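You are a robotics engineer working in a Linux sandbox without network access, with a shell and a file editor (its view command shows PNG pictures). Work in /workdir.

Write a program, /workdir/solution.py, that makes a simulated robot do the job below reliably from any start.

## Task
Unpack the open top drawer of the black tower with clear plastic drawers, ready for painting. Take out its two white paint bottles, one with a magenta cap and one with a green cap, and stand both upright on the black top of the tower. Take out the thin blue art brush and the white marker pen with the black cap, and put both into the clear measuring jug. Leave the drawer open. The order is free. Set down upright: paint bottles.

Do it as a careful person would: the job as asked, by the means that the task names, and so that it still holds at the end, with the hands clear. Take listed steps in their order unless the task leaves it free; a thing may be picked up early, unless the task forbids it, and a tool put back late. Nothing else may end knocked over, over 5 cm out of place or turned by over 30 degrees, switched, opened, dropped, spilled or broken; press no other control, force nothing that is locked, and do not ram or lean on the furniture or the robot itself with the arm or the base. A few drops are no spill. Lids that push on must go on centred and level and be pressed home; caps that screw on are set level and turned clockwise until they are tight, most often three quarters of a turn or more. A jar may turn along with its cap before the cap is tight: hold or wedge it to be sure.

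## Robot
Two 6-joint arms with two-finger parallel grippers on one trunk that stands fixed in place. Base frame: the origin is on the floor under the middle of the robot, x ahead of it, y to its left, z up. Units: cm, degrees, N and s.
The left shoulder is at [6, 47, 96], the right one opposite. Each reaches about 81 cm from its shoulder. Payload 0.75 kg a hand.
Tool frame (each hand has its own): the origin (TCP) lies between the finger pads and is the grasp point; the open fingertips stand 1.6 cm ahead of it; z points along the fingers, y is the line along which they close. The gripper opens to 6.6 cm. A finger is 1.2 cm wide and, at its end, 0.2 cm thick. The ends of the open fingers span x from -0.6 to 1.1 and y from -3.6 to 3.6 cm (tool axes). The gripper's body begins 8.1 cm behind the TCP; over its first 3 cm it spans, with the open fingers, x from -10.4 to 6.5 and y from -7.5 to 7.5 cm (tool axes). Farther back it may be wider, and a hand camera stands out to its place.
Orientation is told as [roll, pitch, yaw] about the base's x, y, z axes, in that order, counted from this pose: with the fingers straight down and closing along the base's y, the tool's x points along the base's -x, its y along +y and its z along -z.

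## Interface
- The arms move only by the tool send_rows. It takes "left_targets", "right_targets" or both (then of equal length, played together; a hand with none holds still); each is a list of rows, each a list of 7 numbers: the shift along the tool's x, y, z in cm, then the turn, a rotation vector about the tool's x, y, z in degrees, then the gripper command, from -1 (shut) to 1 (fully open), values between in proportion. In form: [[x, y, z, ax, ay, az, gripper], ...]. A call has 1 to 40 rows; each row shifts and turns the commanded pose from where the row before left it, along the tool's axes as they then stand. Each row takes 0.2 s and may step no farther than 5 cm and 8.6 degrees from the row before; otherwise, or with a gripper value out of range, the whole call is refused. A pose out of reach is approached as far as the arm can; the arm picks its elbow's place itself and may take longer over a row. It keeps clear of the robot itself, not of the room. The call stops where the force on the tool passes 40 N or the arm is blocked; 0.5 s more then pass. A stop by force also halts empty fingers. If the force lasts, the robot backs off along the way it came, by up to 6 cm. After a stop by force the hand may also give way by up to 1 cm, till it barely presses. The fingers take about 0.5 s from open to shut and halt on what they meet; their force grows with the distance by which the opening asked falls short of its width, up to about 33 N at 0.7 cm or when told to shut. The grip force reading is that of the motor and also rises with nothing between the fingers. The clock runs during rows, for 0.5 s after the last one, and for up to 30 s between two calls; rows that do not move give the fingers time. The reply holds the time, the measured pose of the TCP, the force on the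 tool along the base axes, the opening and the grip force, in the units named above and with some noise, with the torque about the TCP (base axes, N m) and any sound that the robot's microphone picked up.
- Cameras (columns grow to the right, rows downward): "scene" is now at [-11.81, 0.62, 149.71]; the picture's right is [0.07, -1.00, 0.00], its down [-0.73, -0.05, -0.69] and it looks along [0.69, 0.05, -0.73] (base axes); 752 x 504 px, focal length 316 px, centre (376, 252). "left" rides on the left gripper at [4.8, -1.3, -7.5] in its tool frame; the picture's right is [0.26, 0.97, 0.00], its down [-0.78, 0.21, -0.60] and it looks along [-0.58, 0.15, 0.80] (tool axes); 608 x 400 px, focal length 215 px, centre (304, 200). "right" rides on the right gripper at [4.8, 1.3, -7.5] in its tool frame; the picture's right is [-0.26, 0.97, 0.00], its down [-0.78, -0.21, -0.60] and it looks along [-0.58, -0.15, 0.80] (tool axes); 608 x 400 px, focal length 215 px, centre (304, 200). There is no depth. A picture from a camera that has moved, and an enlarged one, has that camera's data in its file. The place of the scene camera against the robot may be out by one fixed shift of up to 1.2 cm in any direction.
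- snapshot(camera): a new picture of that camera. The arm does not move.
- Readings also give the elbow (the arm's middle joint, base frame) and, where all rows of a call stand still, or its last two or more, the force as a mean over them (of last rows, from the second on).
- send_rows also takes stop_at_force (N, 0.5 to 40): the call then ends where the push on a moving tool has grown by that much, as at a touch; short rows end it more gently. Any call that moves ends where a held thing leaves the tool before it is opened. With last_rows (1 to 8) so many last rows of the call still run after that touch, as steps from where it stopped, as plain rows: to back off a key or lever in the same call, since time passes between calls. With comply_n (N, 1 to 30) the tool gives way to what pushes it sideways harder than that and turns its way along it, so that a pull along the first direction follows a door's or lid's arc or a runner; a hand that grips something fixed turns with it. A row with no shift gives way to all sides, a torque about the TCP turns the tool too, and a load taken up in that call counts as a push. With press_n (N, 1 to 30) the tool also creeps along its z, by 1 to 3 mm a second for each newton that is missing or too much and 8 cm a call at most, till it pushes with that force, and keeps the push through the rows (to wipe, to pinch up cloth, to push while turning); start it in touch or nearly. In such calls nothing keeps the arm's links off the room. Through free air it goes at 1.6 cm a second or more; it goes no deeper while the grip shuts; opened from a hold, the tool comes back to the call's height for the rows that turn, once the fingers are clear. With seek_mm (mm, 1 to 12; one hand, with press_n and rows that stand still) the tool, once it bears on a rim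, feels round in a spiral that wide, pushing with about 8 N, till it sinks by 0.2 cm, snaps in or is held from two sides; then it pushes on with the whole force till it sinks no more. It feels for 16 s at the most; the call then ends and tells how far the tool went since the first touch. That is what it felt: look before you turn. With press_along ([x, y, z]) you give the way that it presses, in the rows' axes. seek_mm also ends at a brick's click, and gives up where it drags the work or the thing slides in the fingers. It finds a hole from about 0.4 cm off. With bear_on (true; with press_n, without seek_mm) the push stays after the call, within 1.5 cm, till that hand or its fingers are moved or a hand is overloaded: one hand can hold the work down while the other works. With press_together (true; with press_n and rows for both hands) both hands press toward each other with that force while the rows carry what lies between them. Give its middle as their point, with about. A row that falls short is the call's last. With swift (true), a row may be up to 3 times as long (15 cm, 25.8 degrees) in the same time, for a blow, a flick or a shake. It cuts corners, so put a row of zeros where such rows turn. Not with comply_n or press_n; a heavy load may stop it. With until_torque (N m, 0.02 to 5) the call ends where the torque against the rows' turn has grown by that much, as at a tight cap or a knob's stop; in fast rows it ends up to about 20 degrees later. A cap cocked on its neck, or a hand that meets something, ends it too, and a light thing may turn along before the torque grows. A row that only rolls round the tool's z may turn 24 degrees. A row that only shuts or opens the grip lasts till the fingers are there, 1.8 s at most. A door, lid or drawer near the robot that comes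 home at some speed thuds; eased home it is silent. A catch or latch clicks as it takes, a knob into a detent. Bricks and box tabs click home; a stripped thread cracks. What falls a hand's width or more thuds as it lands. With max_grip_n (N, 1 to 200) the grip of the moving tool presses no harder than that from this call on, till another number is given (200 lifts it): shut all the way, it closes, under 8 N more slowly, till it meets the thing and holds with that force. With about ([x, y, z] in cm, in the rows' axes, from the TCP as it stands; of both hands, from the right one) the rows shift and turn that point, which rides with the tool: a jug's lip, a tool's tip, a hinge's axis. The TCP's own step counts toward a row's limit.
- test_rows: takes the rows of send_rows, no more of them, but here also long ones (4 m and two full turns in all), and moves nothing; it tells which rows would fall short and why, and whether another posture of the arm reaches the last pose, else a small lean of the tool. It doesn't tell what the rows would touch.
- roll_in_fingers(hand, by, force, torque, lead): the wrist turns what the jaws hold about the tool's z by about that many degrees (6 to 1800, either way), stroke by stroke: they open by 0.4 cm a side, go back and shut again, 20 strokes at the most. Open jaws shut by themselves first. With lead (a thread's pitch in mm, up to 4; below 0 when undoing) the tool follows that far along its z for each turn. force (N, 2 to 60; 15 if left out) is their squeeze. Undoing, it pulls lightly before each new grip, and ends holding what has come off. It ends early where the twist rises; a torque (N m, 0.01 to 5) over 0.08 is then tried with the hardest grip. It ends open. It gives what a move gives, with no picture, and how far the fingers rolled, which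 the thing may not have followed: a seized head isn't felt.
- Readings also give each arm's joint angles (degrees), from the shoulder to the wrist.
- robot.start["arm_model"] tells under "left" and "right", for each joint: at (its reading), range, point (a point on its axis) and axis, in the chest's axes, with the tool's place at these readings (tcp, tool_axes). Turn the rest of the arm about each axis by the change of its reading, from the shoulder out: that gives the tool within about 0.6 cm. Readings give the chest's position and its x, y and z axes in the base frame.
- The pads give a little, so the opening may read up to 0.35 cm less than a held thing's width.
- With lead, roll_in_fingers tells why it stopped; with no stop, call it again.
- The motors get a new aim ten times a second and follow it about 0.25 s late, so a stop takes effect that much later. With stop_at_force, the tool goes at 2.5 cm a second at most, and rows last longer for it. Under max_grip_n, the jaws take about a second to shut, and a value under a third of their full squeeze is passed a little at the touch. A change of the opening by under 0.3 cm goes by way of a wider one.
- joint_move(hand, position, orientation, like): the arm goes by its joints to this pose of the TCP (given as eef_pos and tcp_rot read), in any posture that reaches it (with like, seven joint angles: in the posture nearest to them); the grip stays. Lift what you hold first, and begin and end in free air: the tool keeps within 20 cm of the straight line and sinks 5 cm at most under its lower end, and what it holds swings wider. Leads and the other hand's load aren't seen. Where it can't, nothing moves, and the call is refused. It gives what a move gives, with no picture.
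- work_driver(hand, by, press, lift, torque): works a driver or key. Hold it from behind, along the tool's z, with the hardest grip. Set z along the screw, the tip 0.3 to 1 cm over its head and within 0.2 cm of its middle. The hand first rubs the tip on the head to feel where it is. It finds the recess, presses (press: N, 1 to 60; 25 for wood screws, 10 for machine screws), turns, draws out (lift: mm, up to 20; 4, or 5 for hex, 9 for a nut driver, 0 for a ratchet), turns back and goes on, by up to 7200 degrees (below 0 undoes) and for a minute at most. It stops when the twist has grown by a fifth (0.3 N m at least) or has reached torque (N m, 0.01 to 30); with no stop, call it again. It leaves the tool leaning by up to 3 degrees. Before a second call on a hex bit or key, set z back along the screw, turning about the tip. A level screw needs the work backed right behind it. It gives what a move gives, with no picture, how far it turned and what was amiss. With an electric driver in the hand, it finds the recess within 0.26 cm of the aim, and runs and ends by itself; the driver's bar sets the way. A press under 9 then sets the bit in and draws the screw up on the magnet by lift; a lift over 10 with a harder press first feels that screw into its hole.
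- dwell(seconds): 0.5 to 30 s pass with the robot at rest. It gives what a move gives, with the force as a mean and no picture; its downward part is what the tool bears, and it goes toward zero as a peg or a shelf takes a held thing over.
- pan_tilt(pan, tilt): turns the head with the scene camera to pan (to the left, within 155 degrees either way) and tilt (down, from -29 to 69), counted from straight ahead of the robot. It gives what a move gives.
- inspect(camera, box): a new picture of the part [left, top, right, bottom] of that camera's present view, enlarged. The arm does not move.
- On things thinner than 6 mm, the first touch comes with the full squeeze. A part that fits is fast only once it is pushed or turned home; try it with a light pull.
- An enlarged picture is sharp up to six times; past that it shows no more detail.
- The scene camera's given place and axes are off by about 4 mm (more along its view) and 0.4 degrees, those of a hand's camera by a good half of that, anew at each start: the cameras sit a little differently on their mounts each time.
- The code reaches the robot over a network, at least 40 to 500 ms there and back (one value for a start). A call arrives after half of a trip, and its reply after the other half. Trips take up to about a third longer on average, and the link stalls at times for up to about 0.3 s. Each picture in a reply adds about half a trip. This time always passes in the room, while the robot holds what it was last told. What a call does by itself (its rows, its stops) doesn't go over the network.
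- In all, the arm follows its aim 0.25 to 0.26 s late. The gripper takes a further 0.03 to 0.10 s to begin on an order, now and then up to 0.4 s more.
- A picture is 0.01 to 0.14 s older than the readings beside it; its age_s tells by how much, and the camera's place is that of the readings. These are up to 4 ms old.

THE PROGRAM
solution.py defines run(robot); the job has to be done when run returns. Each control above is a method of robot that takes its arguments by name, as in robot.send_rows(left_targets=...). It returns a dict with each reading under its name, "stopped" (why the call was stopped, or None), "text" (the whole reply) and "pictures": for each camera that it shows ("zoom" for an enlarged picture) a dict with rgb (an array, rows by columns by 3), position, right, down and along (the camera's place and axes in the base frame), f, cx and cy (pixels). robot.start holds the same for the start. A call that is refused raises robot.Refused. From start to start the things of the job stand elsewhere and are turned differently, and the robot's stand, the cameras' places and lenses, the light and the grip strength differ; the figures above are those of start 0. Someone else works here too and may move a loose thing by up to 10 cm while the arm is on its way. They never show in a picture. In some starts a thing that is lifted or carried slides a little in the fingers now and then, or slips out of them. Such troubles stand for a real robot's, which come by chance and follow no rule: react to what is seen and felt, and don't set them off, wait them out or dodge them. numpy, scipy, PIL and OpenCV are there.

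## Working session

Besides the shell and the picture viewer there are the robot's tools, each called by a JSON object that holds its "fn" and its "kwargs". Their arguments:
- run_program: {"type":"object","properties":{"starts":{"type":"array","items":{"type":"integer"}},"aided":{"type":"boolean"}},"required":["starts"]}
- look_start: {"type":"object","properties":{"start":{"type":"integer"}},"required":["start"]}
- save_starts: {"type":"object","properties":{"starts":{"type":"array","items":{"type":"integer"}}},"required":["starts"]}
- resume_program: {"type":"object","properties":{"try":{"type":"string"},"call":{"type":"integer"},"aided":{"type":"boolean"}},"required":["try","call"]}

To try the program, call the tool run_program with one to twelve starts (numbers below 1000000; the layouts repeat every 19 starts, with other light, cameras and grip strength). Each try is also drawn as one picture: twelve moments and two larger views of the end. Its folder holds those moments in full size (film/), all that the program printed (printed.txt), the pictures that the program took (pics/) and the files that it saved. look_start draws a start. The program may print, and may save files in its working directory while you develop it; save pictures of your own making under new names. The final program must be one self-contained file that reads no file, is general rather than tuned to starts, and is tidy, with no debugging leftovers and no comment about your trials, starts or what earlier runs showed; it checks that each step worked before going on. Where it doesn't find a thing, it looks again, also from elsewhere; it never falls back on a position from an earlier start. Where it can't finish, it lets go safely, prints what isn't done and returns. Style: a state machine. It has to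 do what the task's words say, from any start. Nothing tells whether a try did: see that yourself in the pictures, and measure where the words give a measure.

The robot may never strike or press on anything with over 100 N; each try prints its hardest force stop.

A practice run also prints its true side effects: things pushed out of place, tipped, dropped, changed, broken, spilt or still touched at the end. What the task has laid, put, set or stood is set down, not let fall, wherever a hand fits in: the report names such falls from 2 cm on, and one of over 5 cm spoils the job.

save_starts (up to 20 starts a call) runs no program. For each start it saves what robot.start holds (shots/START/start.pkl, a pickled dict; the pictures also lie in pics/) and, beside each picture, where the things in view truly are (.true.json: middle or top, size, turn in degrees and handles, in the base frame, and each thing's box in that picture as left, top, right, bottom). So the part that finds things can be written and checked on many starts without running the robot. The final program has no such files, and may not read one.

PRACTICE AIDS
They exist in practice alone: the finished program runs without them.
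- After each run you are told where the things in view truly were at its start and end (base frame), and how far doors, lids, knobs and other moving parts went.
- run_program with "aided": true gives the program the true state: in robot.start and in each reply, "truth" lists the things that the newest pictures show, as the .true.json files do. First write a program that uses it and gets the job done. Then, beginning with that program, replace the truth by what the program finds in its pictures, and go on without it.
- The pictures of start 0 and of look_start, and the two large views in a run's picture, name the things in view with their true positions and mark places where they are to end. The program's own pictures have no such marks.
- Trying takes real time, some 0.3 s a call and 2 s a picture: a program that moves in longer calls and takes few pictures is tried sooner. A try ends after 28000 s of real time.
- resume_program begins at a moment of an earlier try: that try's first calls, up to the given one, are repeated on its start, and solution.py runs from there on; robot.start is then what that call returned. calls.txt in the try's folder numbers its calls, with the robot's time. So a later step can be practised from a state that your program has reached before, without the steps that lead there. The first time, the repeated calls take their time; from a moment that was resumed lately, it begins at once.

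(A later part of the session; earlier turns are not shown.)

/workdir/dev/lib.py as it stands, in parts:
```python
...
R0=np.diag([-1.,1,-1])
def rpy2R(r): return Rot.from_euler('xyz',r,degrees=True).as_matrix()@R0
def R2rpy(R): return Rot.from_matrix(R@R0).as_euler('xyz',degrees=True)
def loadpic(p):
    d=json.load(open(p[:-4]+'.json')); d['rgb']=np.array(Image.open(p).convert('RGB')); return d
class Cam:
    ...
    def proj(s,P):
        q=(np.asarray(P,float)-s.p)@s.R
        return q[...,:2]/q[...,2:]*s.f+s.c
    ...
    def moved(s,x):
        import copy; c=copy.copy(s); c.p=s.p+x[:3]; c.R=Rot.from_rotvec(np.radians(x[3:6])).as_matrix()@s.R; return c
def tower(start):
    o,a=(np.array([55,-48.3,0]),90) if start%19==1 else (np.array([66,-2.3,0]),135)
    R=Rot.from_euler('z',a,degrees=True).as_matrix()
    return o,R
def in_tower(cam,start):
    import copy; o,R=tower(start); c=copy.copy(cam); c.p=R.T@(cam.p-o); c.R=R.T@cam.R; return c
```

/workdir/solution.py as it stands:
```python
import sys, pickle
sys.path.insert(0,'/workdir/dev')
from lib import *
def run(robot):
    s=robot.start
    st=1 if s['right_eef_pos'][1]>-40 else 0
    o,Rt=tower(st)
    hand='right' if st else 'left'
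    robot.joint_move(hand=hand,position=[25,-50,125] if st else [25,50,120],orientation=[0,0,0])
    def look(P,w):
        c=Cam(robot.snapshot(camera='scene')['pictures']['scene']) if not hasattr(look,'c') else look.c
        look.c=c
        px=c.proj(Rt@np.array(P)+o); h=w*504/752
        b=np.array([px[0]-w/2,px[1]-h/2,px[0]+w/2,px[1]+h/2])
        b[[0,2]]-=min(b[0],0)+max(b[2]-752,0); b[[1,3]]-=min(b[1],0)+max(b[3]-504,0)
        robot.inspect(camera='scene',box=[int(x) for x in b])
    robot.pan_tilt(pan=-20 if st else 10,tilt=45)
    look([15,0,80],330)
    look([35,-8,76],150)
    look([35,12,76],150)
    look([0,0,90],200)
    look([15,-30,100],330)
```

```bash
cd /workdir/dev && cat >> lib.py <<'E'
def Rx(a): return Rot.from_euler('x',a,degrees=True).as_matrix()
def Ry(a): return Rot.from_euler('y',a,degrees=True).as_matrix()
def Rz(a): return Rot.from_euler('z',a,degrees=True).as_matrix()
TOOL=np.array([[0,0,1],[0,1,0],[-1,0,0.]])
SH={'left':np.array([6,47,96.]),'right':np.array([6,-47,96.])}
SG={'left':np.array([-1,1,1,-1,1,-1.]),'right':np.ones(6)}
LO=np.array([-175,-104,2,-175,-105,-175.]);HI=np.array([175,70,178,175,126,175.])
def q_of(r,hand): return np.array(r[hand+'_joint angles'])[[0,1,3,4,5,6]]*SG[hand]
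def fk(hand,q):
    R1=Rz(q[0]); e=SH[hand]+R1@Ry(q[1])@np.array([5.955,0,30]); R3=R1@Ry(q[1]+q[2]-90); w=e+30*R3[:,0]
    R=R3@Rx(q[3])@Ry(q[4])@Rx(q[5])@TOOL
    return w+20*R[:,2],R,e,w
def ik(hand,p,R):
    w=p-20*R[:,2]-SH[hand]; a=np.degrees(np.arctan2(w[1],w[0])); r=np.hypot(w[0],w[1]); d=np.hypot(r,w[2]); L=np.hypot(5.955,30)
    if d>L+30: return None
    up=np.degrees(np.arctan2(w[2],r)+np.arccos((L*L+d*d-900)/(2*L*d)))
    fo=np.degrees(np.arctan2(w[2],r)-np.arccos((900+d*d-L*L)/(60*d)))
    q2=90-up-np.degrees(np.arctan2(5.955,30)); q4=-fo-q2+90
    e=Rot.from_matrix((Rz(a)@Ry(-fo)).T@R@TOOL.T).as_euler('XYX',degrees=True)
    q=np.array([a,q2,q4,*e])
    return q if (q>LO).all() and (q<HI).all() else None
def rows_to(p0,R0_,p1,R1,g,ds=3.,da=7.):
    rv=Rot.from_matrix(R0_.T@R1).as_rotvec(degrees=True)
    n=int(max(1,np.ceil(np.linalg.norm(p1-p0)/ds),np.ceil(np.linalg.norm(rv)/da)))
    out=[];R=R0_
    for i in range(n):
        out.append([*(R.T@(p1-p0)/n),*(rv/n),g]); R=R@Rot.from_rotvec(rv/n,degrees=True).as_matrix()
    return [[float(x) for x in r] for r in out]
def pose(r,hand): return np.array(r[hand+'_eef_pos']),rpy2R(r[hand+'_tcp_rot'])
E
python3 -c "
from lib import *
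for s in [0,1,4]:
  d=pickle.load(open(f'../shots/{s}/start.pkl','rb'))
  for h in ['left','right']:
    p,R,e,w=fk(h,q_of(d,h)); print(p.round(2),d[h+'_eef_pos'],R2rpy(R).round(1),d[h+'_tcp_rot'],ik(h,*pose(d,h)).round(1),q_of(d,h))
    c=Cam(d['pictures'][h]); P,Rr=pose(d,h); print('   ',(Rr.T@(c.p-P)).round(2),(Rr.T@c.R).T.round(3).tolist())
"
cd ..; sed -i 's/\[25,-50,125\] if st/[25,-62,115] if st/' solution.py
```

```text
[ 30.81  28.41 121.26] [30.83, 28.4, 121.29] [ 0.4  0.3 -0. ] [0.4, 0.3, -0.1] [-36.9  -1.2  60.9   0.2 120.9 -36.7] [-3.690e+01 -1.300e+00  6.100e+01  1.000e-01  1.208e+02 -3.680e+01]
    [ 4.72 -1.28 -7.53] [[0.256, 0.967, -0.001], [-0.776, 0.205, -0.596], [-0.576, 0.153, 0.803]]
[ 30.05 -46.97 115.76] [30.08, -46.98, 115.82] [ 0.1  0.5 -0.1] [0.1, 0.3, -0.1] [-0.000e+00 -1.920e+01  9.070e+01  1.000e-01  1.088e+02  1.000e-01] [ 0.000e+00 -1.920e+01  9.080e+01  1.000e-01  1.089e+02  1.000e-01]
    [ 4.8   1.29 -7.49] [[-0.257, 0.966, -0.001], [-0.777, -0.207, -0.595], [-0.575, -0.152, 0.804]]
[ 30.05  46.99 115.76] [30.02, 47.01, 115.8] [0.1 0.5 0. ] [0.1, 0.4, 0.1] [-1.000e-01 -1.930e+01  9.080e+01  1.000e-01  1.089e+02 -1.000e-01] [-1.000e-01 -1.920e+01  9.080e+01  1.000e-01  1.089e+02 -1.000e-01]
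    [ 4.78 -1.31 -7.57] [[0.254, 0.967, 0.0], [-0.777, 0.204, -0.596], [-0.576, 0.151, 0.803]]
[ 26.66 -32.26 121.35] [26.7, -32.27, 121.37] [-0.2  0.2  0.1] [-0.2, 0.2, 0.0] [ 3.550e+01 -1.230e+01  7.280e+01 -1.000e-01  1.198e+02  3.540e+01] [ 35.5 -12.4  72.9   0.  119.8  35.4]
    [ 4.74  1.31 -7.51] [[-0.258, 0.966, 0.0], [-0.776, -0.207, -0.596], [-0.576, -0.154, 0.803]]
[ 29.24  20.12 121.2 ] [29.26, 20.15, 121.24] [ 0.5  0.3 -0. ] [0.5, 0.3, 0.1] [-4.920e+01  9.300e+00  4.710e+01  1.000e-01  1.242e+02 -4.920e+01] [-4.920e+01  9.300e+00  4.720e+01  1.000e-01  1.241e+02 -4.910e+01]
    [ 4.78 -1.21 -7.57] [[0.254, 0.967, 0.001], [-0.776, 0.205, -0.596], [-0.577, 0.151, 0.803]]
[ 30.03 -46.97 115.85] [30.06, -47.0, 115.88] [ 0.1  0.3 -0.1] [0.1, 0.2, -0.1] [-1.000e-01 -1.930e+01  9.060e+01  1.000e-01  1.089e+02  1.000e-01] [ 0.000e+00 -1.930e+01  9.070e+01  1.000e-01  1.089e+02  1.000e-01]
    [ 4.74  1.26 -7.51] [[-0.257, 0.966, 0.002], [-0.776, -0.206, -0.596], [-0.576, -0.155, 0.803]]
```

{"fn": "run_program", "kwargs": {"starts": [1], "aided": true}}

```text
start 1: the program ran to its end; ended at 5 s after 8 calls; force stops 0; side effects: none; picture: runs/004_start1/film.png
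truly, at the start (base frame, cm): magenta paint bottle middle [44.2, -28.7, 73.9], turned -67.0 degrees; plastic drawer tower top top [55.0, -48.3, 88.0], turned -180.0 degrees; sea green paint bottle middle [63.0, -22.3, 73.9], turned -117.0 degrees; art brush middle [55.5, -19.8, 67.0], turned 90.0 degrees; measuring jug middle [47.1, -41.8, 95.2], turned 9.0 degrees; marker pen middle [49.1, -10.0, 67.5], turned 90.0 degrees; lid middle [44.2, -28.7, 80.8], turned -67.0 degrees
truly, at the end (base frame, cm): magenta paint bottle middle [44.2, -28.7, 73.9], turned -67.0 degrees; plastic drawer tower top top [55.0, -48.3, 88.0], turned -180.0 degrees; sea green paint bottle middle [63.0, -22.3, 73.9], turned -117.0 degrees; art brush middle [55.5, -19.8, 67.0], turned 90.0 degrees; measuring jug middle [47.1, -41.8, 95.2], turned 9.0 degrees; marker pen middle [49.1, -10.0, 67.5], turned 90.0 degrees; spare paper cup middle [54.0, -57.0, 91.6], turned -130.0 degrees
```

```bash
cd /workdir/dev && ls ../runs/003_start0/pics ../runs/004_start1/pics; cat > ov.py <<'E'
from lib import *
def box_edges(lo,hi):
    E=[]
    for a in range(3):
        b,c=[i for i in range(3) if i!=a]
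        for x in (lo[b],hi[b]):
            for y in (lo[c],hi[c]):
                p=np.zeros(3);q=np.zeros(3);p[a]=lo[a];q[a]=hi[a];p[b]=q[b]=x;p[c]=q[c]=y;E.append((p,q))
    return E
def draw(im,cam,E,col,sc=1):
    for p,q in E:
        P=np.linspace(p,q,20); ok=((P-cam.p)@cam.R[:,2])>1
        px=(cam.proj(P[ok])*sc-0.5)*16
        if len(px)>1 and np.abs(px).max()<1e6: cv2.polylines(im,[px.astype(np.int32)],False,col,1,cv2.LINE_AA,4)
def bright(rgb,g=0.6): return (255*(rgb/255.)**g).astype(np.uint8)
def sheet(ims,cols,out):
    h=max(i.shape[0] for i in ims);w=max(i.shape[1] for i in ims)
    W=np.zeros((h*((len(ims)+cols-1)//cols),w*cols,3),np.uint8)
    for k,i in enumerate(ims): W[(k//cols)*h:(k//cols)*h+i.shape[0],(k%cols)*w:(k%cols)*w+i.shape[1]]=i
    Image.fromarray(W).save(out)
E
python3 -c "
from ov import *
import glob
for run,s in [('003_start0',0),('004_start1',1)]:
  ims=[]
  for f in sorted(glob.glob(f'../runs/{run}/pics/*zoom.png'))+sorted(glob.glob(f'../runs/{run}/pics/*scene.png'))[1:]:
    c=in_tower(Cam(loadpic(f)),s); im=bright(c.rgb)
    draw(im,c,box_edges([-18.9,-18.9,88],[18.9,18.9,88]),(255,0,0))
    ims.append(im)
  sheet(ims,2,f'../v/a{s}.png')
"
```

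```text
../runs/003_start0/pics:
000_left.json
000_left.png
000_right.json
000_right.png
000_scene.json
000_scene.png
003_scene.json
003_scene.png
004_zoom.json
004_zoom.png
005_zoom.json
005_zoom.png
006_zoom.json
006_zoom.png
007_zoom.json
007_zoom.png
008_zoom.json
008_zoom.png

../runs/004_start1/pics:
000_left.json
000_left.png
000_right.json
000_right.png
000_scene.json
000_scene.png
003_scene.json
003_scene.png
004_zoom.json
004_zoom.png
005_zoom.json
005_zoom.png
006_zoom.json
006_zoom.png
007_zoom.json
007_zoom.png
008_zoom.json
008_zoom.png
```

View /workdir/v/a0.png

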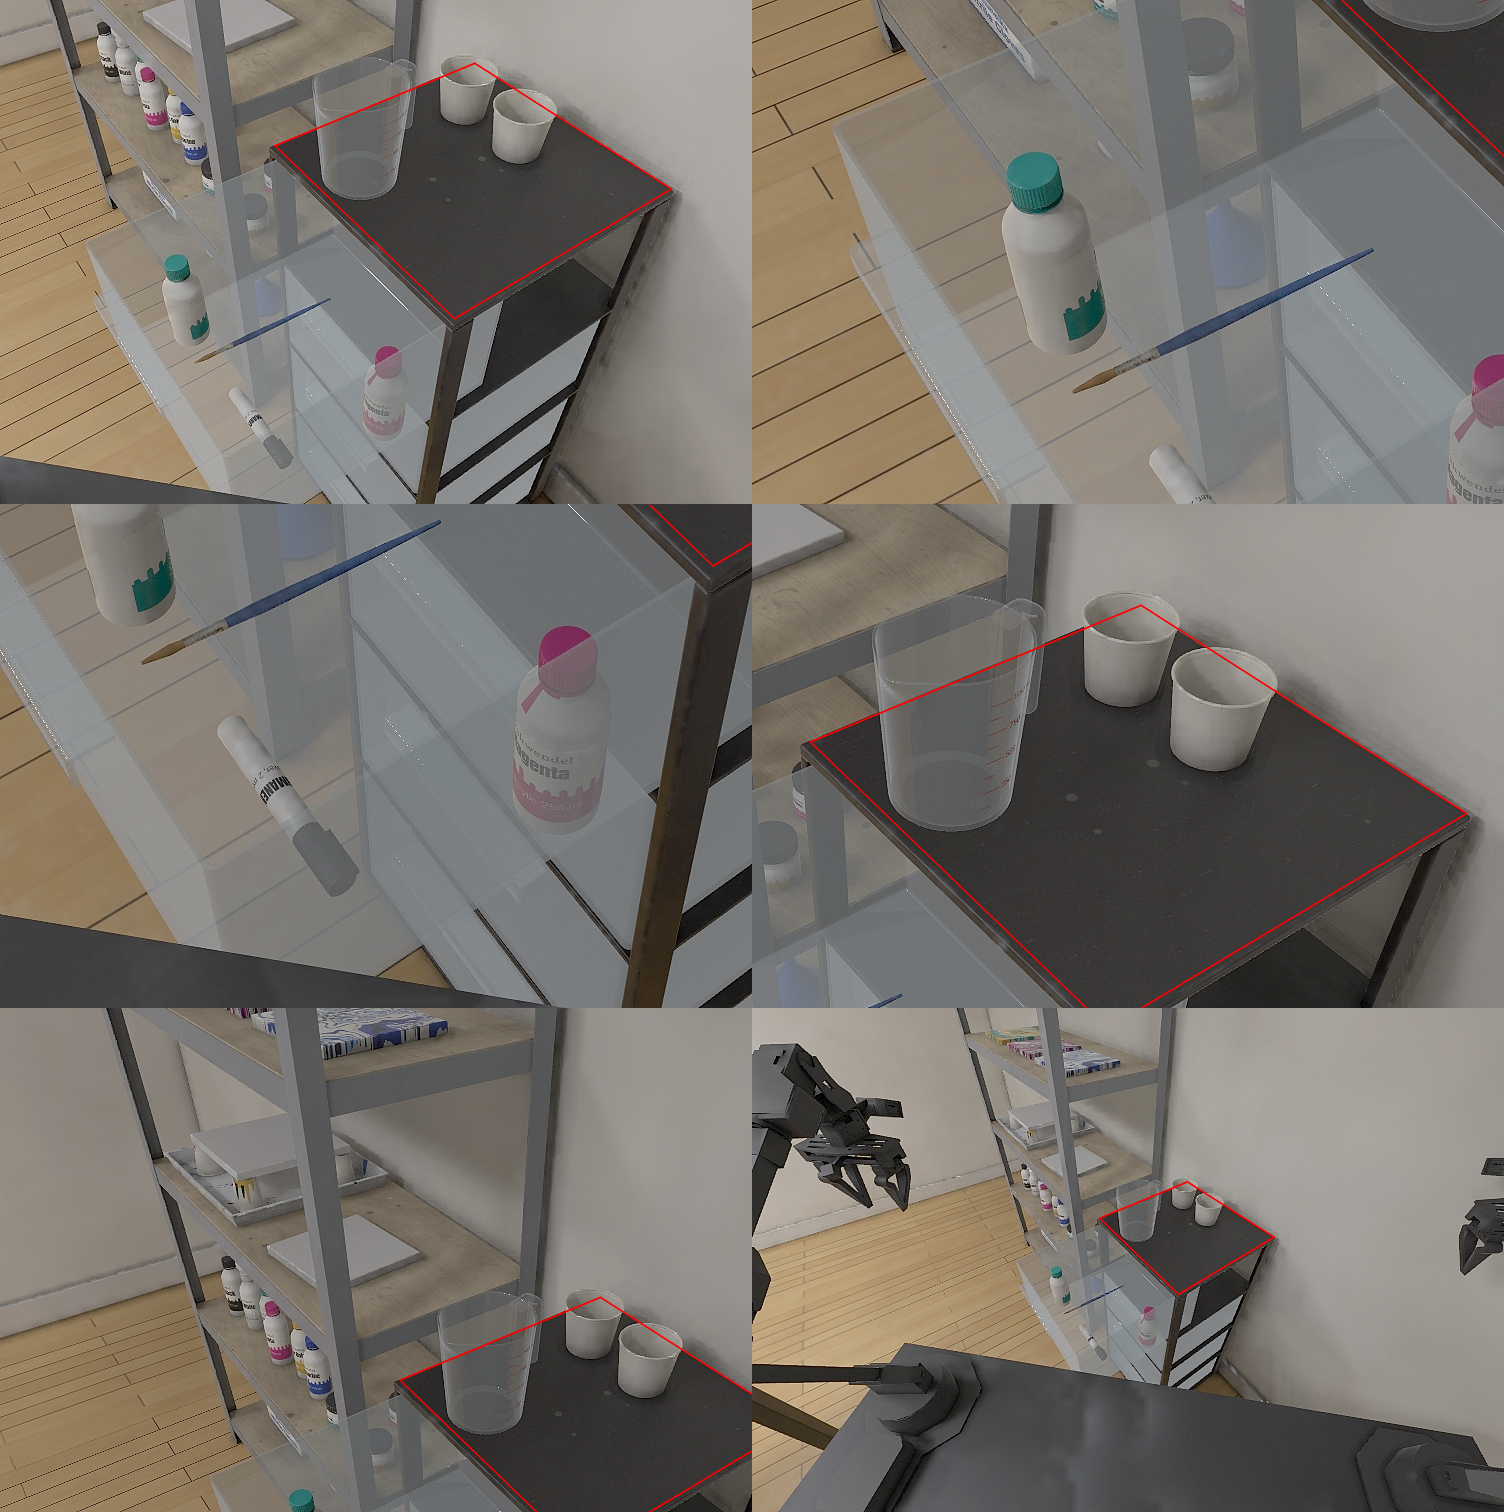

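View /workdir/v/a1.png

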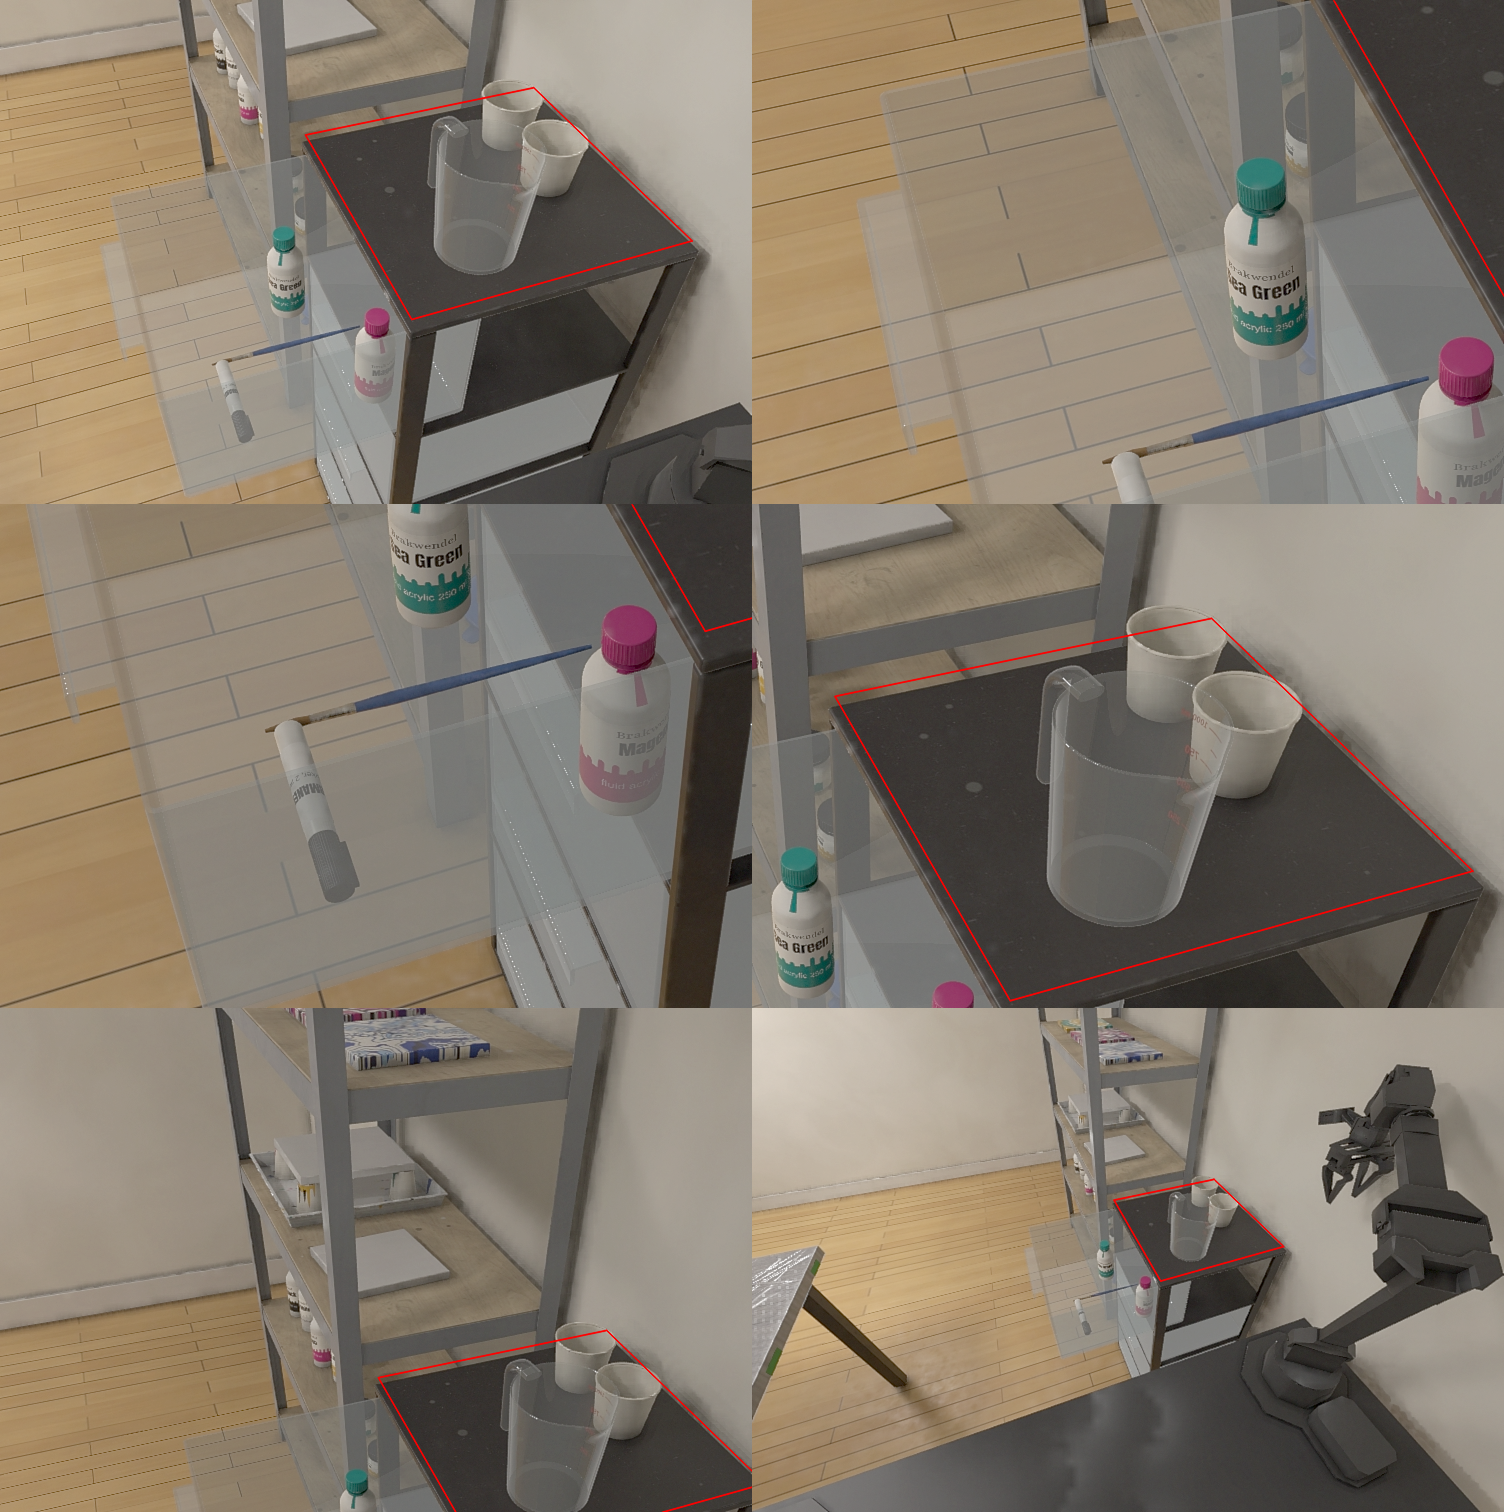

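```bash
cd /workdir/dev && cat > ba.py <<'E'
from ov import *
from scipy.optimize import least_squares
runs={0:'003_start0',1:'004_start1'}
def cam(s,k): return in_tower(Cam(loadpic(f'../runs/{runs[s]}/pics/00{k}_zoom.png')),s)
def tl(x,y): return 4+(x//752)+2*(y//504),(x%752,y%504)
known={0:[((38.3,-12.7,81.7),(1033,168)),((24.7,15.2,81.7),(567,648)),((40.5,-7.3,67),(141,663)),((18.06,-6.5,67),(440,522)),((38.3,13.1,67.5),(342,885))],
       1:[((26,-8,81.7),(1261,176)),((19.6,10.8,81.7),(630,626)),((39.75,-.5,67),(265,731)),((17.25,-.5,67),(591,649)),((38.3,13.0,67.5),(341,888))]}
unk={'top_fl':{0:(800,750),1:(832,710)},'top_fr':{0:(713,585),1:(706,661)},'top_br':{0:(1472,817),1:(1482,886)},
 'dr_top_fl':{0:(833,127),1:(881,96)},'dr_bot_fr':{0:(243,955+20),1:(188,1003)},'dr_top_fr':{0:(207,868),1:(150,815)},'dr_bot_bl':{0:(1383,108),1:(1420,172)},
 'shelf1_front':{0:(355,1350),1:(363,1361)},'shelf1_back':{0:(518,1283),1:(539,1315)},'shelf2_front':{0:(322,1088),1:(350,1099)},'shelf2_back':{0:(535,1045),1:(571,1067)},
 'shelf_farleft':{0:(156,1163),1:(241,1166)},'handle_l':{0:(850,245),1:(857,200)},'post_r':{0:(450,330),1:(413,340)}}
names=list(unk)
def res(x,pr=False):
    out=[]
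    for s in (0,1):
        d=x[6*s:6*s+6]
        for P,px in known[s]:
            k,p=tl(*px); c=cam_[s,k].moved(d); out+=list((c.proj(P)-p)/c.f*100/0.08)
        for i,n in enumerate(names):
            k,p=tl(*unk[n][s]); c=cam_[s,k].moved(d); e=(c.proj(x[12+3*i:15+3*i])-p)/c.f*100; out+=list(e/0.2)
            if pr: print(n,s,x[12+3*i:15+3*i].round(1),e.round(2))
        out+=list(d[:3]/0.8)+list(d[3:]/0.3)
    out+=[(x[14]-87.9)/.1,(x[17]-87.9)/.1,(x[20]-87.9)/.1]
    return np.array(out)
cam_={(s,k):cam(s,k) for s in (0,1) for k in range(4,9)}
x0=np.r_[np.zeros(12),np.tile([20,0,80.],len(names))]
r=least_squares(res,x0); r=least_squares(res,r.x,loss='soft_l1'); res(r.x,True); print(r.x[:12].round(2)); print(res(r.x)[:10].round(1))
np.save('ba.npy',r.x[:12])
E
python3 ba.py
```

```text
top_fl 0 [ 19.6 -19.3  87.9] [ 0.16 -0.21]
top_fr 0 [19.3 19.6 87.9] [ 0.   -0.13]
top_br 0 [-19.9  19.   87.9] [-0.16  0.06]
dr_top_fl 0 [ 47.6 -17.4  86.7] [ 0.02 -0.1 ]
dr_bot_fr 0 [47.1 19.  76. ] [-0.05  0.85]
dr_top_fr 0 [47.3 18.  86.3] [-0.01  0.05]
dr_bot_bl 0 [ 14.1 -11.   75.3] [ 0.03 -0.41]
shelf1_front 0 [ 14.8 -41.5  78.4] [-0.02  0.36]
shelf1_back 0 [-17.3 -37.8  82.8] [-0.01  0.1 ]
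shelf2_front 0 [ 14.8 -41.7 119.8] [-0.    0.05]
shelf2_back 0 [-15.7 -35.6 122.2] [ 0.01 -0.37]
shelf_farleft 0 [  20.1 -124.2   84.4] [-0.01  0.11]
handle_l 0 [50.1 -8.4 86.7] [ 0.   -0.01]
post_r 0 [18.2 18.2 85. ] [-0.01  0.05]
top_fl 1 [ 19.6 -19.3  87.9] [-0.25  0.12]
top_fr 1 [19.3 19.6 87.9] [-0.03  0.14]
top_br 1 [-19.9  19.   87.9] [ 0.14 -0.01]
dr_top_fl 1 [ 47.6 -17.4  86.7] [-0.04  0.11]
dr_bot_fr 1 [47.1 19.  76. ] [ 0.12 -3.53]
dr_top_fr 1 [47.3 18.  86.3] [ 0.02 -0.05]
dr_bot_bl 1 [ 14.1 -11.   75.3] [-0.07  0.41]
shelf1_front 1 [ 14.8 -41.5  78.4] [ 0.06 -0.4 ]
shelf1_back 1 [-17.3 -37.8  82.8] [ 0.02 -0.1 ]
shelf2_front 1 [ 14.8 -41.7 119.8] [ 0.01 -0.06]
shelf2_back 1 [-15.7 -35.6 122.2] [-0.02  0.38]
shelf_farleft 1 [  20.1 -124.2   84.4] [ 0.02 -0.12]
handle_l 1 [50.1 -8.4 86.7] [-0.01  0.01]
post_r 1 [18.2 18.2 85. ] [ 0.02 -0.05]
[ 0.57  0.28  0.33  0.01  0.46  0.06  0.11  0.04  0.51 -0.42  0.23  0.12]
[-0.2  0.1  0.2  0.4  1.5  0.6 -0.1 -2.1 -0.7 -0.3]
```

```bash
cd /workdir/dev && cat > o2.py <<'E'
from ov import *
d=np.load('ba.npy')
runs={0:'003_start0',1:'004_start1'}
ims=[]
for s in (0,1):
  for k in (4,8):
    c=in_tower(Cam(loadpic(f'../runs/{runs[s]}/pics/00{k}_zoom.png')),s).moved(d[6*s:6*s+6]); im=bright(c.rgb,0.7)
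    draw(im,c,box_edges([-19.5,-19.5,87],[19.5,19.5,88]),(255,0,0))
    draw(im,c,box_edges([10.3,-17.8,66.3],[47.4,17.8,86.5]),(0,160,0))
    draw(im,c,box_edges([47.4,-8.5,84],[50,8.5,86.5]),(0,0,255))
    draw(im,c,box_edges([-21,-126,0],[19,-36,122]),(255,255,0))
    ims.append(im)
sheet(ims,2,'../v/a.png')
E
python3 o2.py
```

```text
(no output)
```

View /workdir/v/a.png

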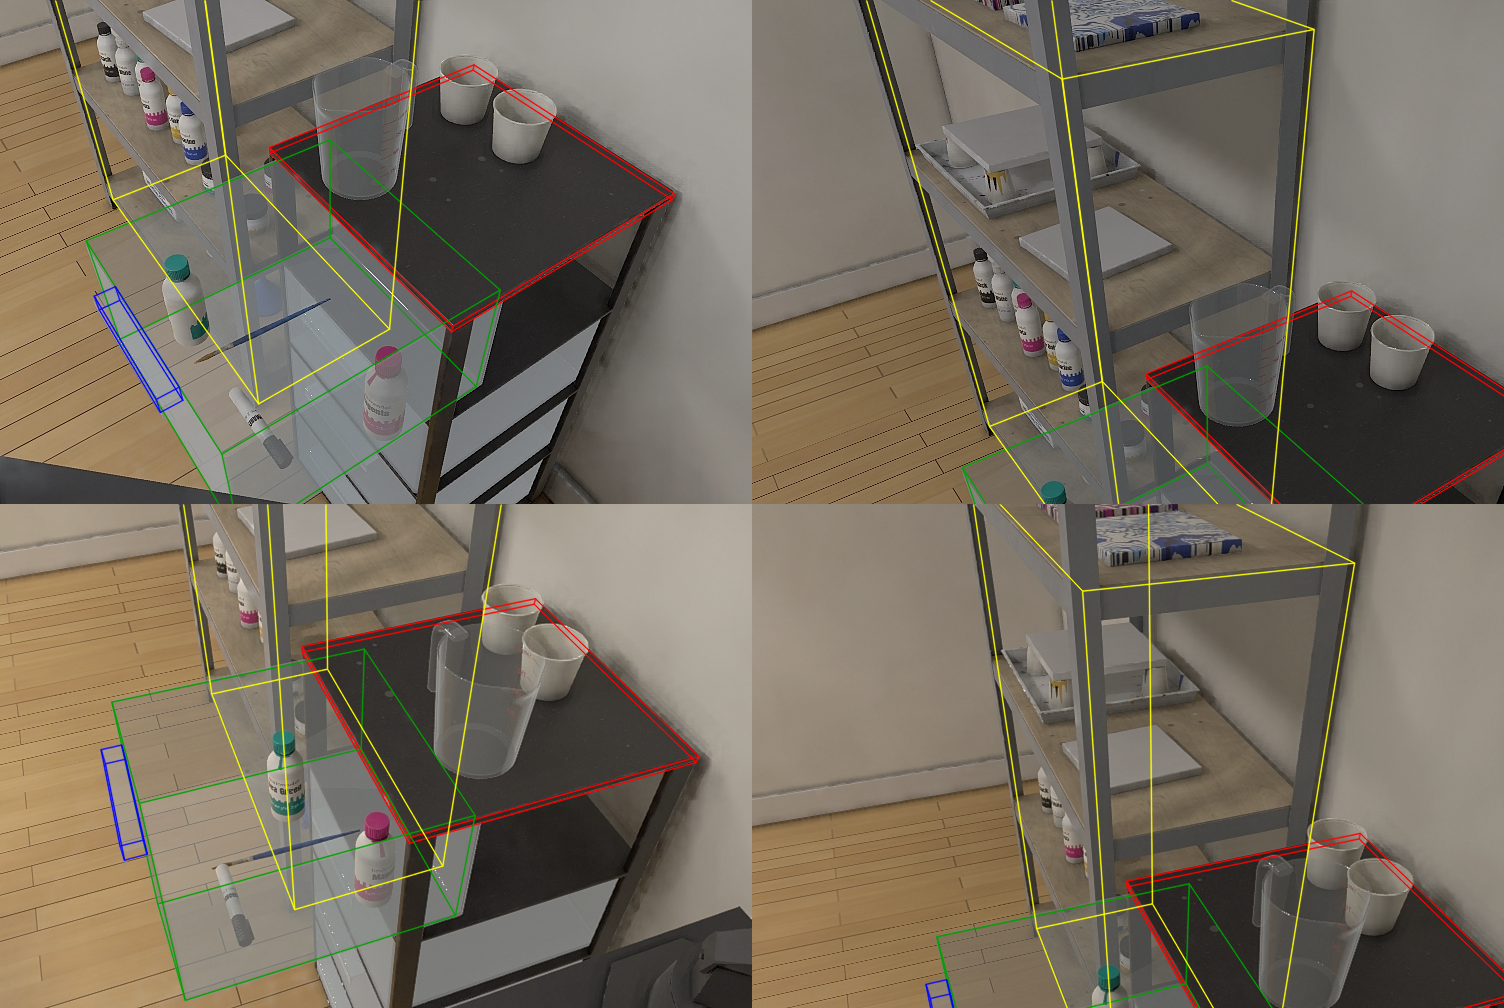

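```bash
cd /workdir; cat >> dev/lib.py <<'E'
class Rec:
    """Records every call and reply (without pixels) in log.pkl."""
    def __init__(s,robot):
        s._r=robot; s.start=robot.start; s.Refused=robot.Refused; s._f=open('log.pkl','wb'); s._n=0; s._dump('start',{},robot.start)
    def _dump(s,n,k,r):
        r={a:b for a,b in r.items() if a!='pictures'}
        pickle.dump((s._n,n,k,r),s._f); s._f.flush()
    def __getattr__(s,n):
        def f(**k):
            s._n+=1
            r=getattr(s._r,n)(**k); s._dump(n,k,r); return r
        return f
def readlog(run):
    out=[];f=open(f'/workdir/runs/{run}/log.pkl','rb')
    while True:
        try: out.append(pickle.load(f))
        except EOFError: return out
def frame(z,yhint):
    z=np.array(z,float);z/=np.linalg.norm(z);y=np.array(yhint,float);y-=z*(y@z);y/=np.linalg.norm(y);return np.stack([np.cross(y,z),y,z],1)
def grasp_R(az,tilt,roll=0):
    """fingers lean from straight down by tilt toward azimuth az"""
    return Rz(az)@Ry(-tilt)@R0@Rz(roll)
E
cat > solution.py <<'E'
import sys, pickle
sys.path.insert(0,'/workdir/dev')
from lib import *
def run(robot):
    robot=Rec(robot)
    s=robot.start; hand='left'
    o,Rt=tower(0)
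    cmd=list(pose(s,hand))
    def go(p,R,g=1):
        assert ik(hand,p,R) is not None,(p,R)
        rows=rows_to(cmd[0],cmd[1],p,R,g)
        r=robot.send_rows(left_targets=rows+[[0,0,0,0,0,0,g]]*2); cmd[:]=[p,R]
        P,Q=pose(r,hand)
        print(r['stopped'],'err',(P-p).round(2),Rot.from_matrix(Q@R.T).as_rotvec(degrees=True).round(1),r['left_force'],q_of(r,hand),r['left_grip_width'])
        return r
    c=Cam(s['pictures']['scene'])
    def look(P,w):
        px=c.proj(P); h=w*504/752
        b=np.array([px[0]-w/2,px[1]-h/2,px[0]+w/2,px[1]+h/2])
        b[[0,2]]-=min(b[0],0)+max(b[2]-752,0); b[[1,3]]-=min(b[1],0)+max(b[3]-504,0)
        robot.inspect(camera='scene',box=[int(x) for x in b])
    p=np.array([42,-2,116.]); d=p+[0,8,0]-c.p; d/=np.linalg.norm(d)
    z=np.cross(d,[0,0,1]); z/=np.linalg.norm(z)
    go(np.array([38,15,116.]),grasp_R(-60,45))
    Ra=frame(z,np.cross(z,d)); 
    if Ra[2,0]>0: Ra=Ra@Rz(180)
    go(p,Ra); look(p-10*z,270)
    go(p,Ra,-1); look(p-5*z,150)
    Rb=Ra@Rz(90)
    go(p,Rb,-1); look(p-10*z,270); look(p-5*z,150)
    go(p,Ra,1)
    go(np.array([38,15,116.]),grasp_R(-60,45))
    for P,az,t,ro in [((38,0,105),-45,0,0),((38,0,98),-45,20,0),((30,0,108),-45,45,0),((35,0,98),-45,10,60),((35,0,98),-45,10,120),((35,0,98),-45,10,0),((35,0,98),-45,10,-60),((35,0,98),-45,10,-120),((35,0,98),-45,10,0),((35,2,85),-45,10,0),((45,10,105),-45,10,0)]:
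        go(Rt@np.array(P,float)+o,grasp_R(az,t,ro),-1); robot.snapshot(camera='left')
E
```

```text
(no output)
```

{"fn": "run_program", "kwargs": {"starts": [0]}}

```text
start 0: the program ran to its end; ended at 51 s after 32 calls; force stops 0; side effects: none; picture: runs/005_start0/film.png
truly, at the start (base frame, cm): magenta paint bottle middle [37.8, 4.4, 73.9], turned -125.0 degrees; plastic drawer tower top top [66.0, -2.3, 88.0], turned -135.0 degrees; sea green paint bottle middle [47.9, 33.7, 73.9], turned 80.0 degrees; art brush middle [50.1, 23.3, 67.0], turned 133.0 degrees; measuring jug middle [63.2, 10.8, 95.2], turned -33.0 degrees; marker pen middle [34.7, 20.5, 67.5], turned 135.0 degrees; lid middle [47.9, 33.7, 80.8], turned 80.0 degrees
truly, at the end (base frame, cm): magenta paint bottle middle [37.8, 4.4, 73.9], turned -125.0 degrees; plastic drawer tower top top [66.0, -2.3, 88.0], turned -135.0 degrees; sea green paint bottle middle [47.9, 33.7, 73.9], turned 80.0 degrees; art brush middle [50.1, 23.3, 67.0], turned 133.0 degrees; measuring jug middle [63.2, 10.8, 95.2], turned -33.0 degrees; marker pen middle [34.7, 20.5, 67.5], turned 135.0 degrees
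truly, parts that move: tower's top drawer slides from 0 (shut) to 304 (open) mm: 280 at the start, 280 to 280 on the way, 280 at the end
None err [-0.11  0.1   0.21] [ 0.2 -0.1  0.2] [1.0, -1.3, 6.0] [-38.6  -7.6  90.3 -17.7  55.8  25.8] 6.63
None err [ 0.01 -0.04  0.01] [ 0.4 -0.2  0.2] [-8.9, 7.1, -0.6] [ -40.7   19.1   83.  -102.    44.6  165.3] 6.63
None err [ 0.02 -0.03  0.04] [ 0.2 -0.4  0.2] [-6.8, 5.7, 1.4] [ -40.7   19.1   83.  -102.2   44.7  165.7] 0.01
None err [ 0.09 -0.17  0.2 ] [-6.7 77.5  0.5] [-12.0, 8.3, -1.9] [-40.6  19.4  81.6 -99.7  44.8 174.9] 0.01
None err [ 0.22 -0.1   0.08] [-6.8 77.   0.5] [1.4, 0.2, 2.9] [ -40.4   19.5   81.7 -100.1   44.9   85.8] 6.6
None err [1.95 0.03 2.56] [-7.  77.4  0.4] [-20.9, 7.6, -11.0] [-21.8  29.1  45.3 -67.5 112.1 -16.2] 6.6
None err [-2.88 -6.56 11.72] [-31.1  58.5   9.4] [8.8, -3.9, 4.0] [-22.6  29.2  50.3 -68.2 125.4 -18.4] 0.0
None err [ -8.35 -10.09  15.26] [-29.9  59.9   9.5] [15.5, -5.8, 3.8] [-27.9   7.6  85.7 -59.5  96.2  -6.9] 0.0
None err [-1.92 -4.81  7.43] [-30.5  59.    8.4] [-13.3, 6.6, -5.7] [-22.4  12.6  73.5 -56.4  79.6  -8.9] 0.0
None err [-8.92 -9.58 15.28] [-30.9  58.8   9.5] [-15.5, 7.8, -4.6] [-29.2  18.   72.5 -61.5 105.1  50.6] 0.0
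None err [-8.96 -9.66 15.18] [-30.8  58.3   9. ] [0.9, 1.4, 2.5] [-29.4  18.1  72.4 -61.2 105.1 111. ] 0.0
None err [-8.96 -9.65 15.09] [-30.8  58.4   8.6] [4.3, -3.1, 3.6] [-29.4  18.2  72.5 -61.2 105.2  -8.6] 0.0
None err [-8.96 -9.66 15.05] [-30.8  58.3   8.6] [6.2, -3.1, 4.3] [-29.4  18.2  72.6 -61.3 105.1 -68.5] 0.0
None err [-8.99 -9.7  15.04] [-30.7  58.6   8.8] [-5.3, 3.9, -0.5] [ -29.5   18.2   72.6  -61.3  105.1 -128.8] 0.0
None err [-8.95 -9.69 15.07] [-30.6  58.6   9.2] [-0.8, -0.8, 1.9] [-29.5  18.2  72.4 -61.3 105.1  -9.2] 0.0
None err [-17.16 -15.81  23.31] [-29.4  59.    9.7] [12.3, -10.8, 0.0] [-45.2  13.5  88.2 -62.2  86.8  -7.8] 0.0
None err [ 2.96 -4.61 22.85] [-30.8  58.3   9.1] [-17.8, 6.8, -14.2] [-24.7  16.2  46.1 -72.8 120.5 -35.2] 0.0
```

```bash
cd /workdir/dev; ls ../runs/005_start0/pics/*.png | xargs -n1 basename | tr '\n' ' '; cat ../runs/005_start0/calls.txt | head -12; python3 -c "
from ov import *
L=readlog('005_start0')
print(L[6][3]['text'][:1200])
import glob
ims=[];last=None
zs=sorted(glob.glob('../runs/005_start0/pics/*zoom.png'));k=0
for n,name,kw,r in L:
    if 'left_eef_pos' in r: last=r
    if name=='inspect':
        c=Cam(loadpic(zs[k]));k+=1; p,R=pose(last,'left'); c.p=R.T@(c.p-p); c.R=R.T@c.R; im=bright(c.rgb,0.5); print(c.p.round(1))
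        E=[((x,0,-24),(x,0,2)) for x in range(-12,13,2)]+[((-12,0,z),(12,0,z)) for z in range(-24,3,2)] if abs(c.p[1])>abs(c.p[0]) else [((0,x,-24),(0,x,2)) for x in range(-12,13,2)]+[((0,-12,z),(0,12,z)) for z in range(-24,3,2)]
        o=im.copy(); draw(o,c,E,(255,0,0)); im=cv2.addWeighted(im,.7,o,.3,0)
        draw(im,c,[((0,0,0),(2,0,0))],(255,0,0));draw(im,c,[((0,0,0),(0,2,0))],(0,255,0));draw(im,c,[((0,0,0),(0,0,2))],(0,0,255))
        ims.append(im)
sheet(ims,2,'../v/a.png')
"
```

```text
000_left.png 000_right.png 000_scene.png 004_zoom.png 006_zoom.png 008_zoom.png 009_zoom.png 014_left.png 017_left.png 019_left.png 022_left.png 024_left.png 027_left.png 029_left.png 032_left.png 034_left.png 037_left.png 039_left.png 1 3.3 s send_rows
2 6.7 s send_rows
3 6.9 s inspect
4 8.6 s send_rows
5 8.8 s inspect
6 10.2 s send_rows
7 10.4 s inspect
8 10.6 s inspect
9 14.4 s send_rows
10 17.8 s send_rows
11 19.1 s send_rows
12 19.2 s snapshot
time_s: 10.2
left_eef_pos: [42.09, -2.17, 116.2]
left_tcp_rot: [88.9, -19.7, -174.2]
left_force: [-12.0, 8.3, -1.9]
left_ft_torque: [0.08, 0.03, 0.21]
left_grip_width: 0.01
left_grasp_force: 25.9
left_joint angles: [40.6, 19.4, 0.0, 81.6, 99.7, 44.8, -174.9]
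left_elbow: [18.02, 36.95, 122.19]
left hand out of reach, approached as far as the arm can: row 3 (row 3: joint 6 at its end (1 is at the shoulder); short by 0.2 cm and 6.0 degrees)
right_eef_pos: [30.06, -46.98, 115.83]
right_tcp_rot: [0.1, 0.4, -0.1]
right_force: [-1.1, -0.2, -0.7]
right_ft_torque: [-0.06, -0.13, -0.05]
right_grip_width: 6.58
right_grasp_force: 0.0
right_joint angles: [0.0, -19.2, 0.0, 90.7, 0.1, 108.9, 0.1]
right_elbow: [1.53, -47.06, 126.5]
left joints allow a turn about the tool's z of: [0.0, -350.0]
chest position: [-0.01, 0.01, 96.0]
chest axes: [[1.0, 0.0, 0.0], [0.0, 1.0, 0.0], [0.0, 0.0, 1.0]]
head pan, tilt: [4.0, 46.6]
[-63.    0.6  -8.4]
[-63.    0.9  -8.3]
[-61.5  13.4  -8.5]
[-61.5  13.4  -8.5]
```

View /workdir/v/a.png

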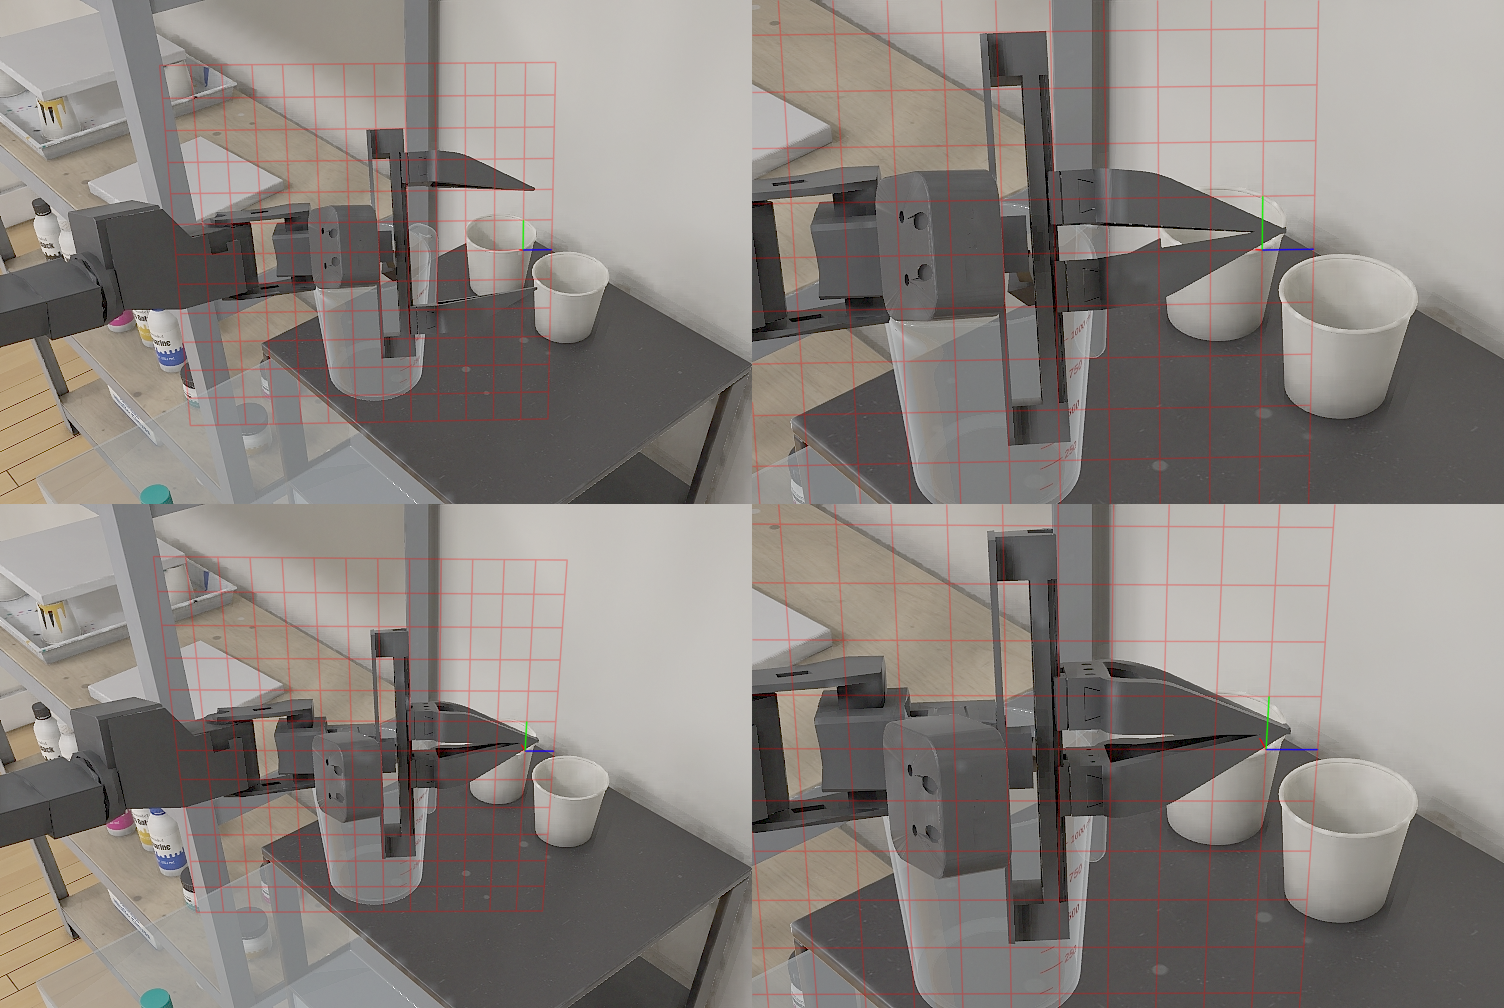

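```bash
cd /workdir; cat > solution.py <<'E'
import sys, pickle
sys.path.insert(0,'/workdir/dev')
from lib import *
def run(robot):
    robot=Rec(robot)
    s=robot.start; hand='left'
    o,Rt=tower(0)
    cmd=list(pose(s,hand))
    def go(p,R,g=1):
        assert ik(hand,p,R) is not None,(p,R)
        rows=rows_to(cmd[0],cmd[1],p,R,g)
        r=robot.send_rows(left_targets=rows+[[0,0,0,0,0,0,g]]*2); cmd[:]=[p,R]
        P,Q=pose(r,hand)
        print(r['stopped'],'err',(P-p).round(2),Rot.from_matrix(Q@R.T).as_rotvec(degrees=True).round(1),r['left_force'],q_of(r,hand),r['left_grip_width'])
        assert np.linalg.norm(P-p)<2 and 'out of reach' not in r['text']
        return r
    c=Cam(s['pictures']['scene'])
    def look(P,w):
        px=c.proj(P); h=w*504/752
        b=np.array([px[0]-w/2,px[1]-h/2,px[0]+w/2,px[1]+h/2])
        b[[0,2]]-=min(b[0],0)+max(b[2]-752,0); b[[1,3]]-=min(b[1],0)+max(b[3]-504,0)
        robot.inspect(camera='scene',box=[int(x) for x in b])
    p=np.array([42,-2,116.]); d=p+[0,8,0]-c.p; d/=np.linalg.norm(d)
    z=np.cross(d,[0,0,1]); z/=np.linalg.norm(z)
    go(np.array([38,15,116.]),grasp_R(-60,45))
    Ra=frame(z,np.cross(z,d)); 
    if Ra[2,0]>0: Ra=Ra@Rz(180)
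    Rb=Ra@Rz(-90)
    go(p,Rb,-1); look(p-10*z,270); look(p-5*z,150); look(p-30*z,450)
    go(np.array([38,15,116.]),grasp_R(-60,45))
    for P,az,t,ro in [((38,0,105),-45,0,0),((38,0,98),-45,20,0),((30,0,108),-45,45,0),((35,0,98),-45,10,60),((35,0,98),-45,10,120),((35,0,98),-45,10,0),((35,0,98),-45,10,-60),((35,0,98),-45,10,-120),((35,0,98),-45,10,0),((35,2,85),-45,10,0),((45,10,105),-45,10,0)]:
        go(Rt@np.array(P,float)+o,grasp_R(az,t,ro),-1); robot.snapshot(camera='left')
E
```

```text
(no output)
```

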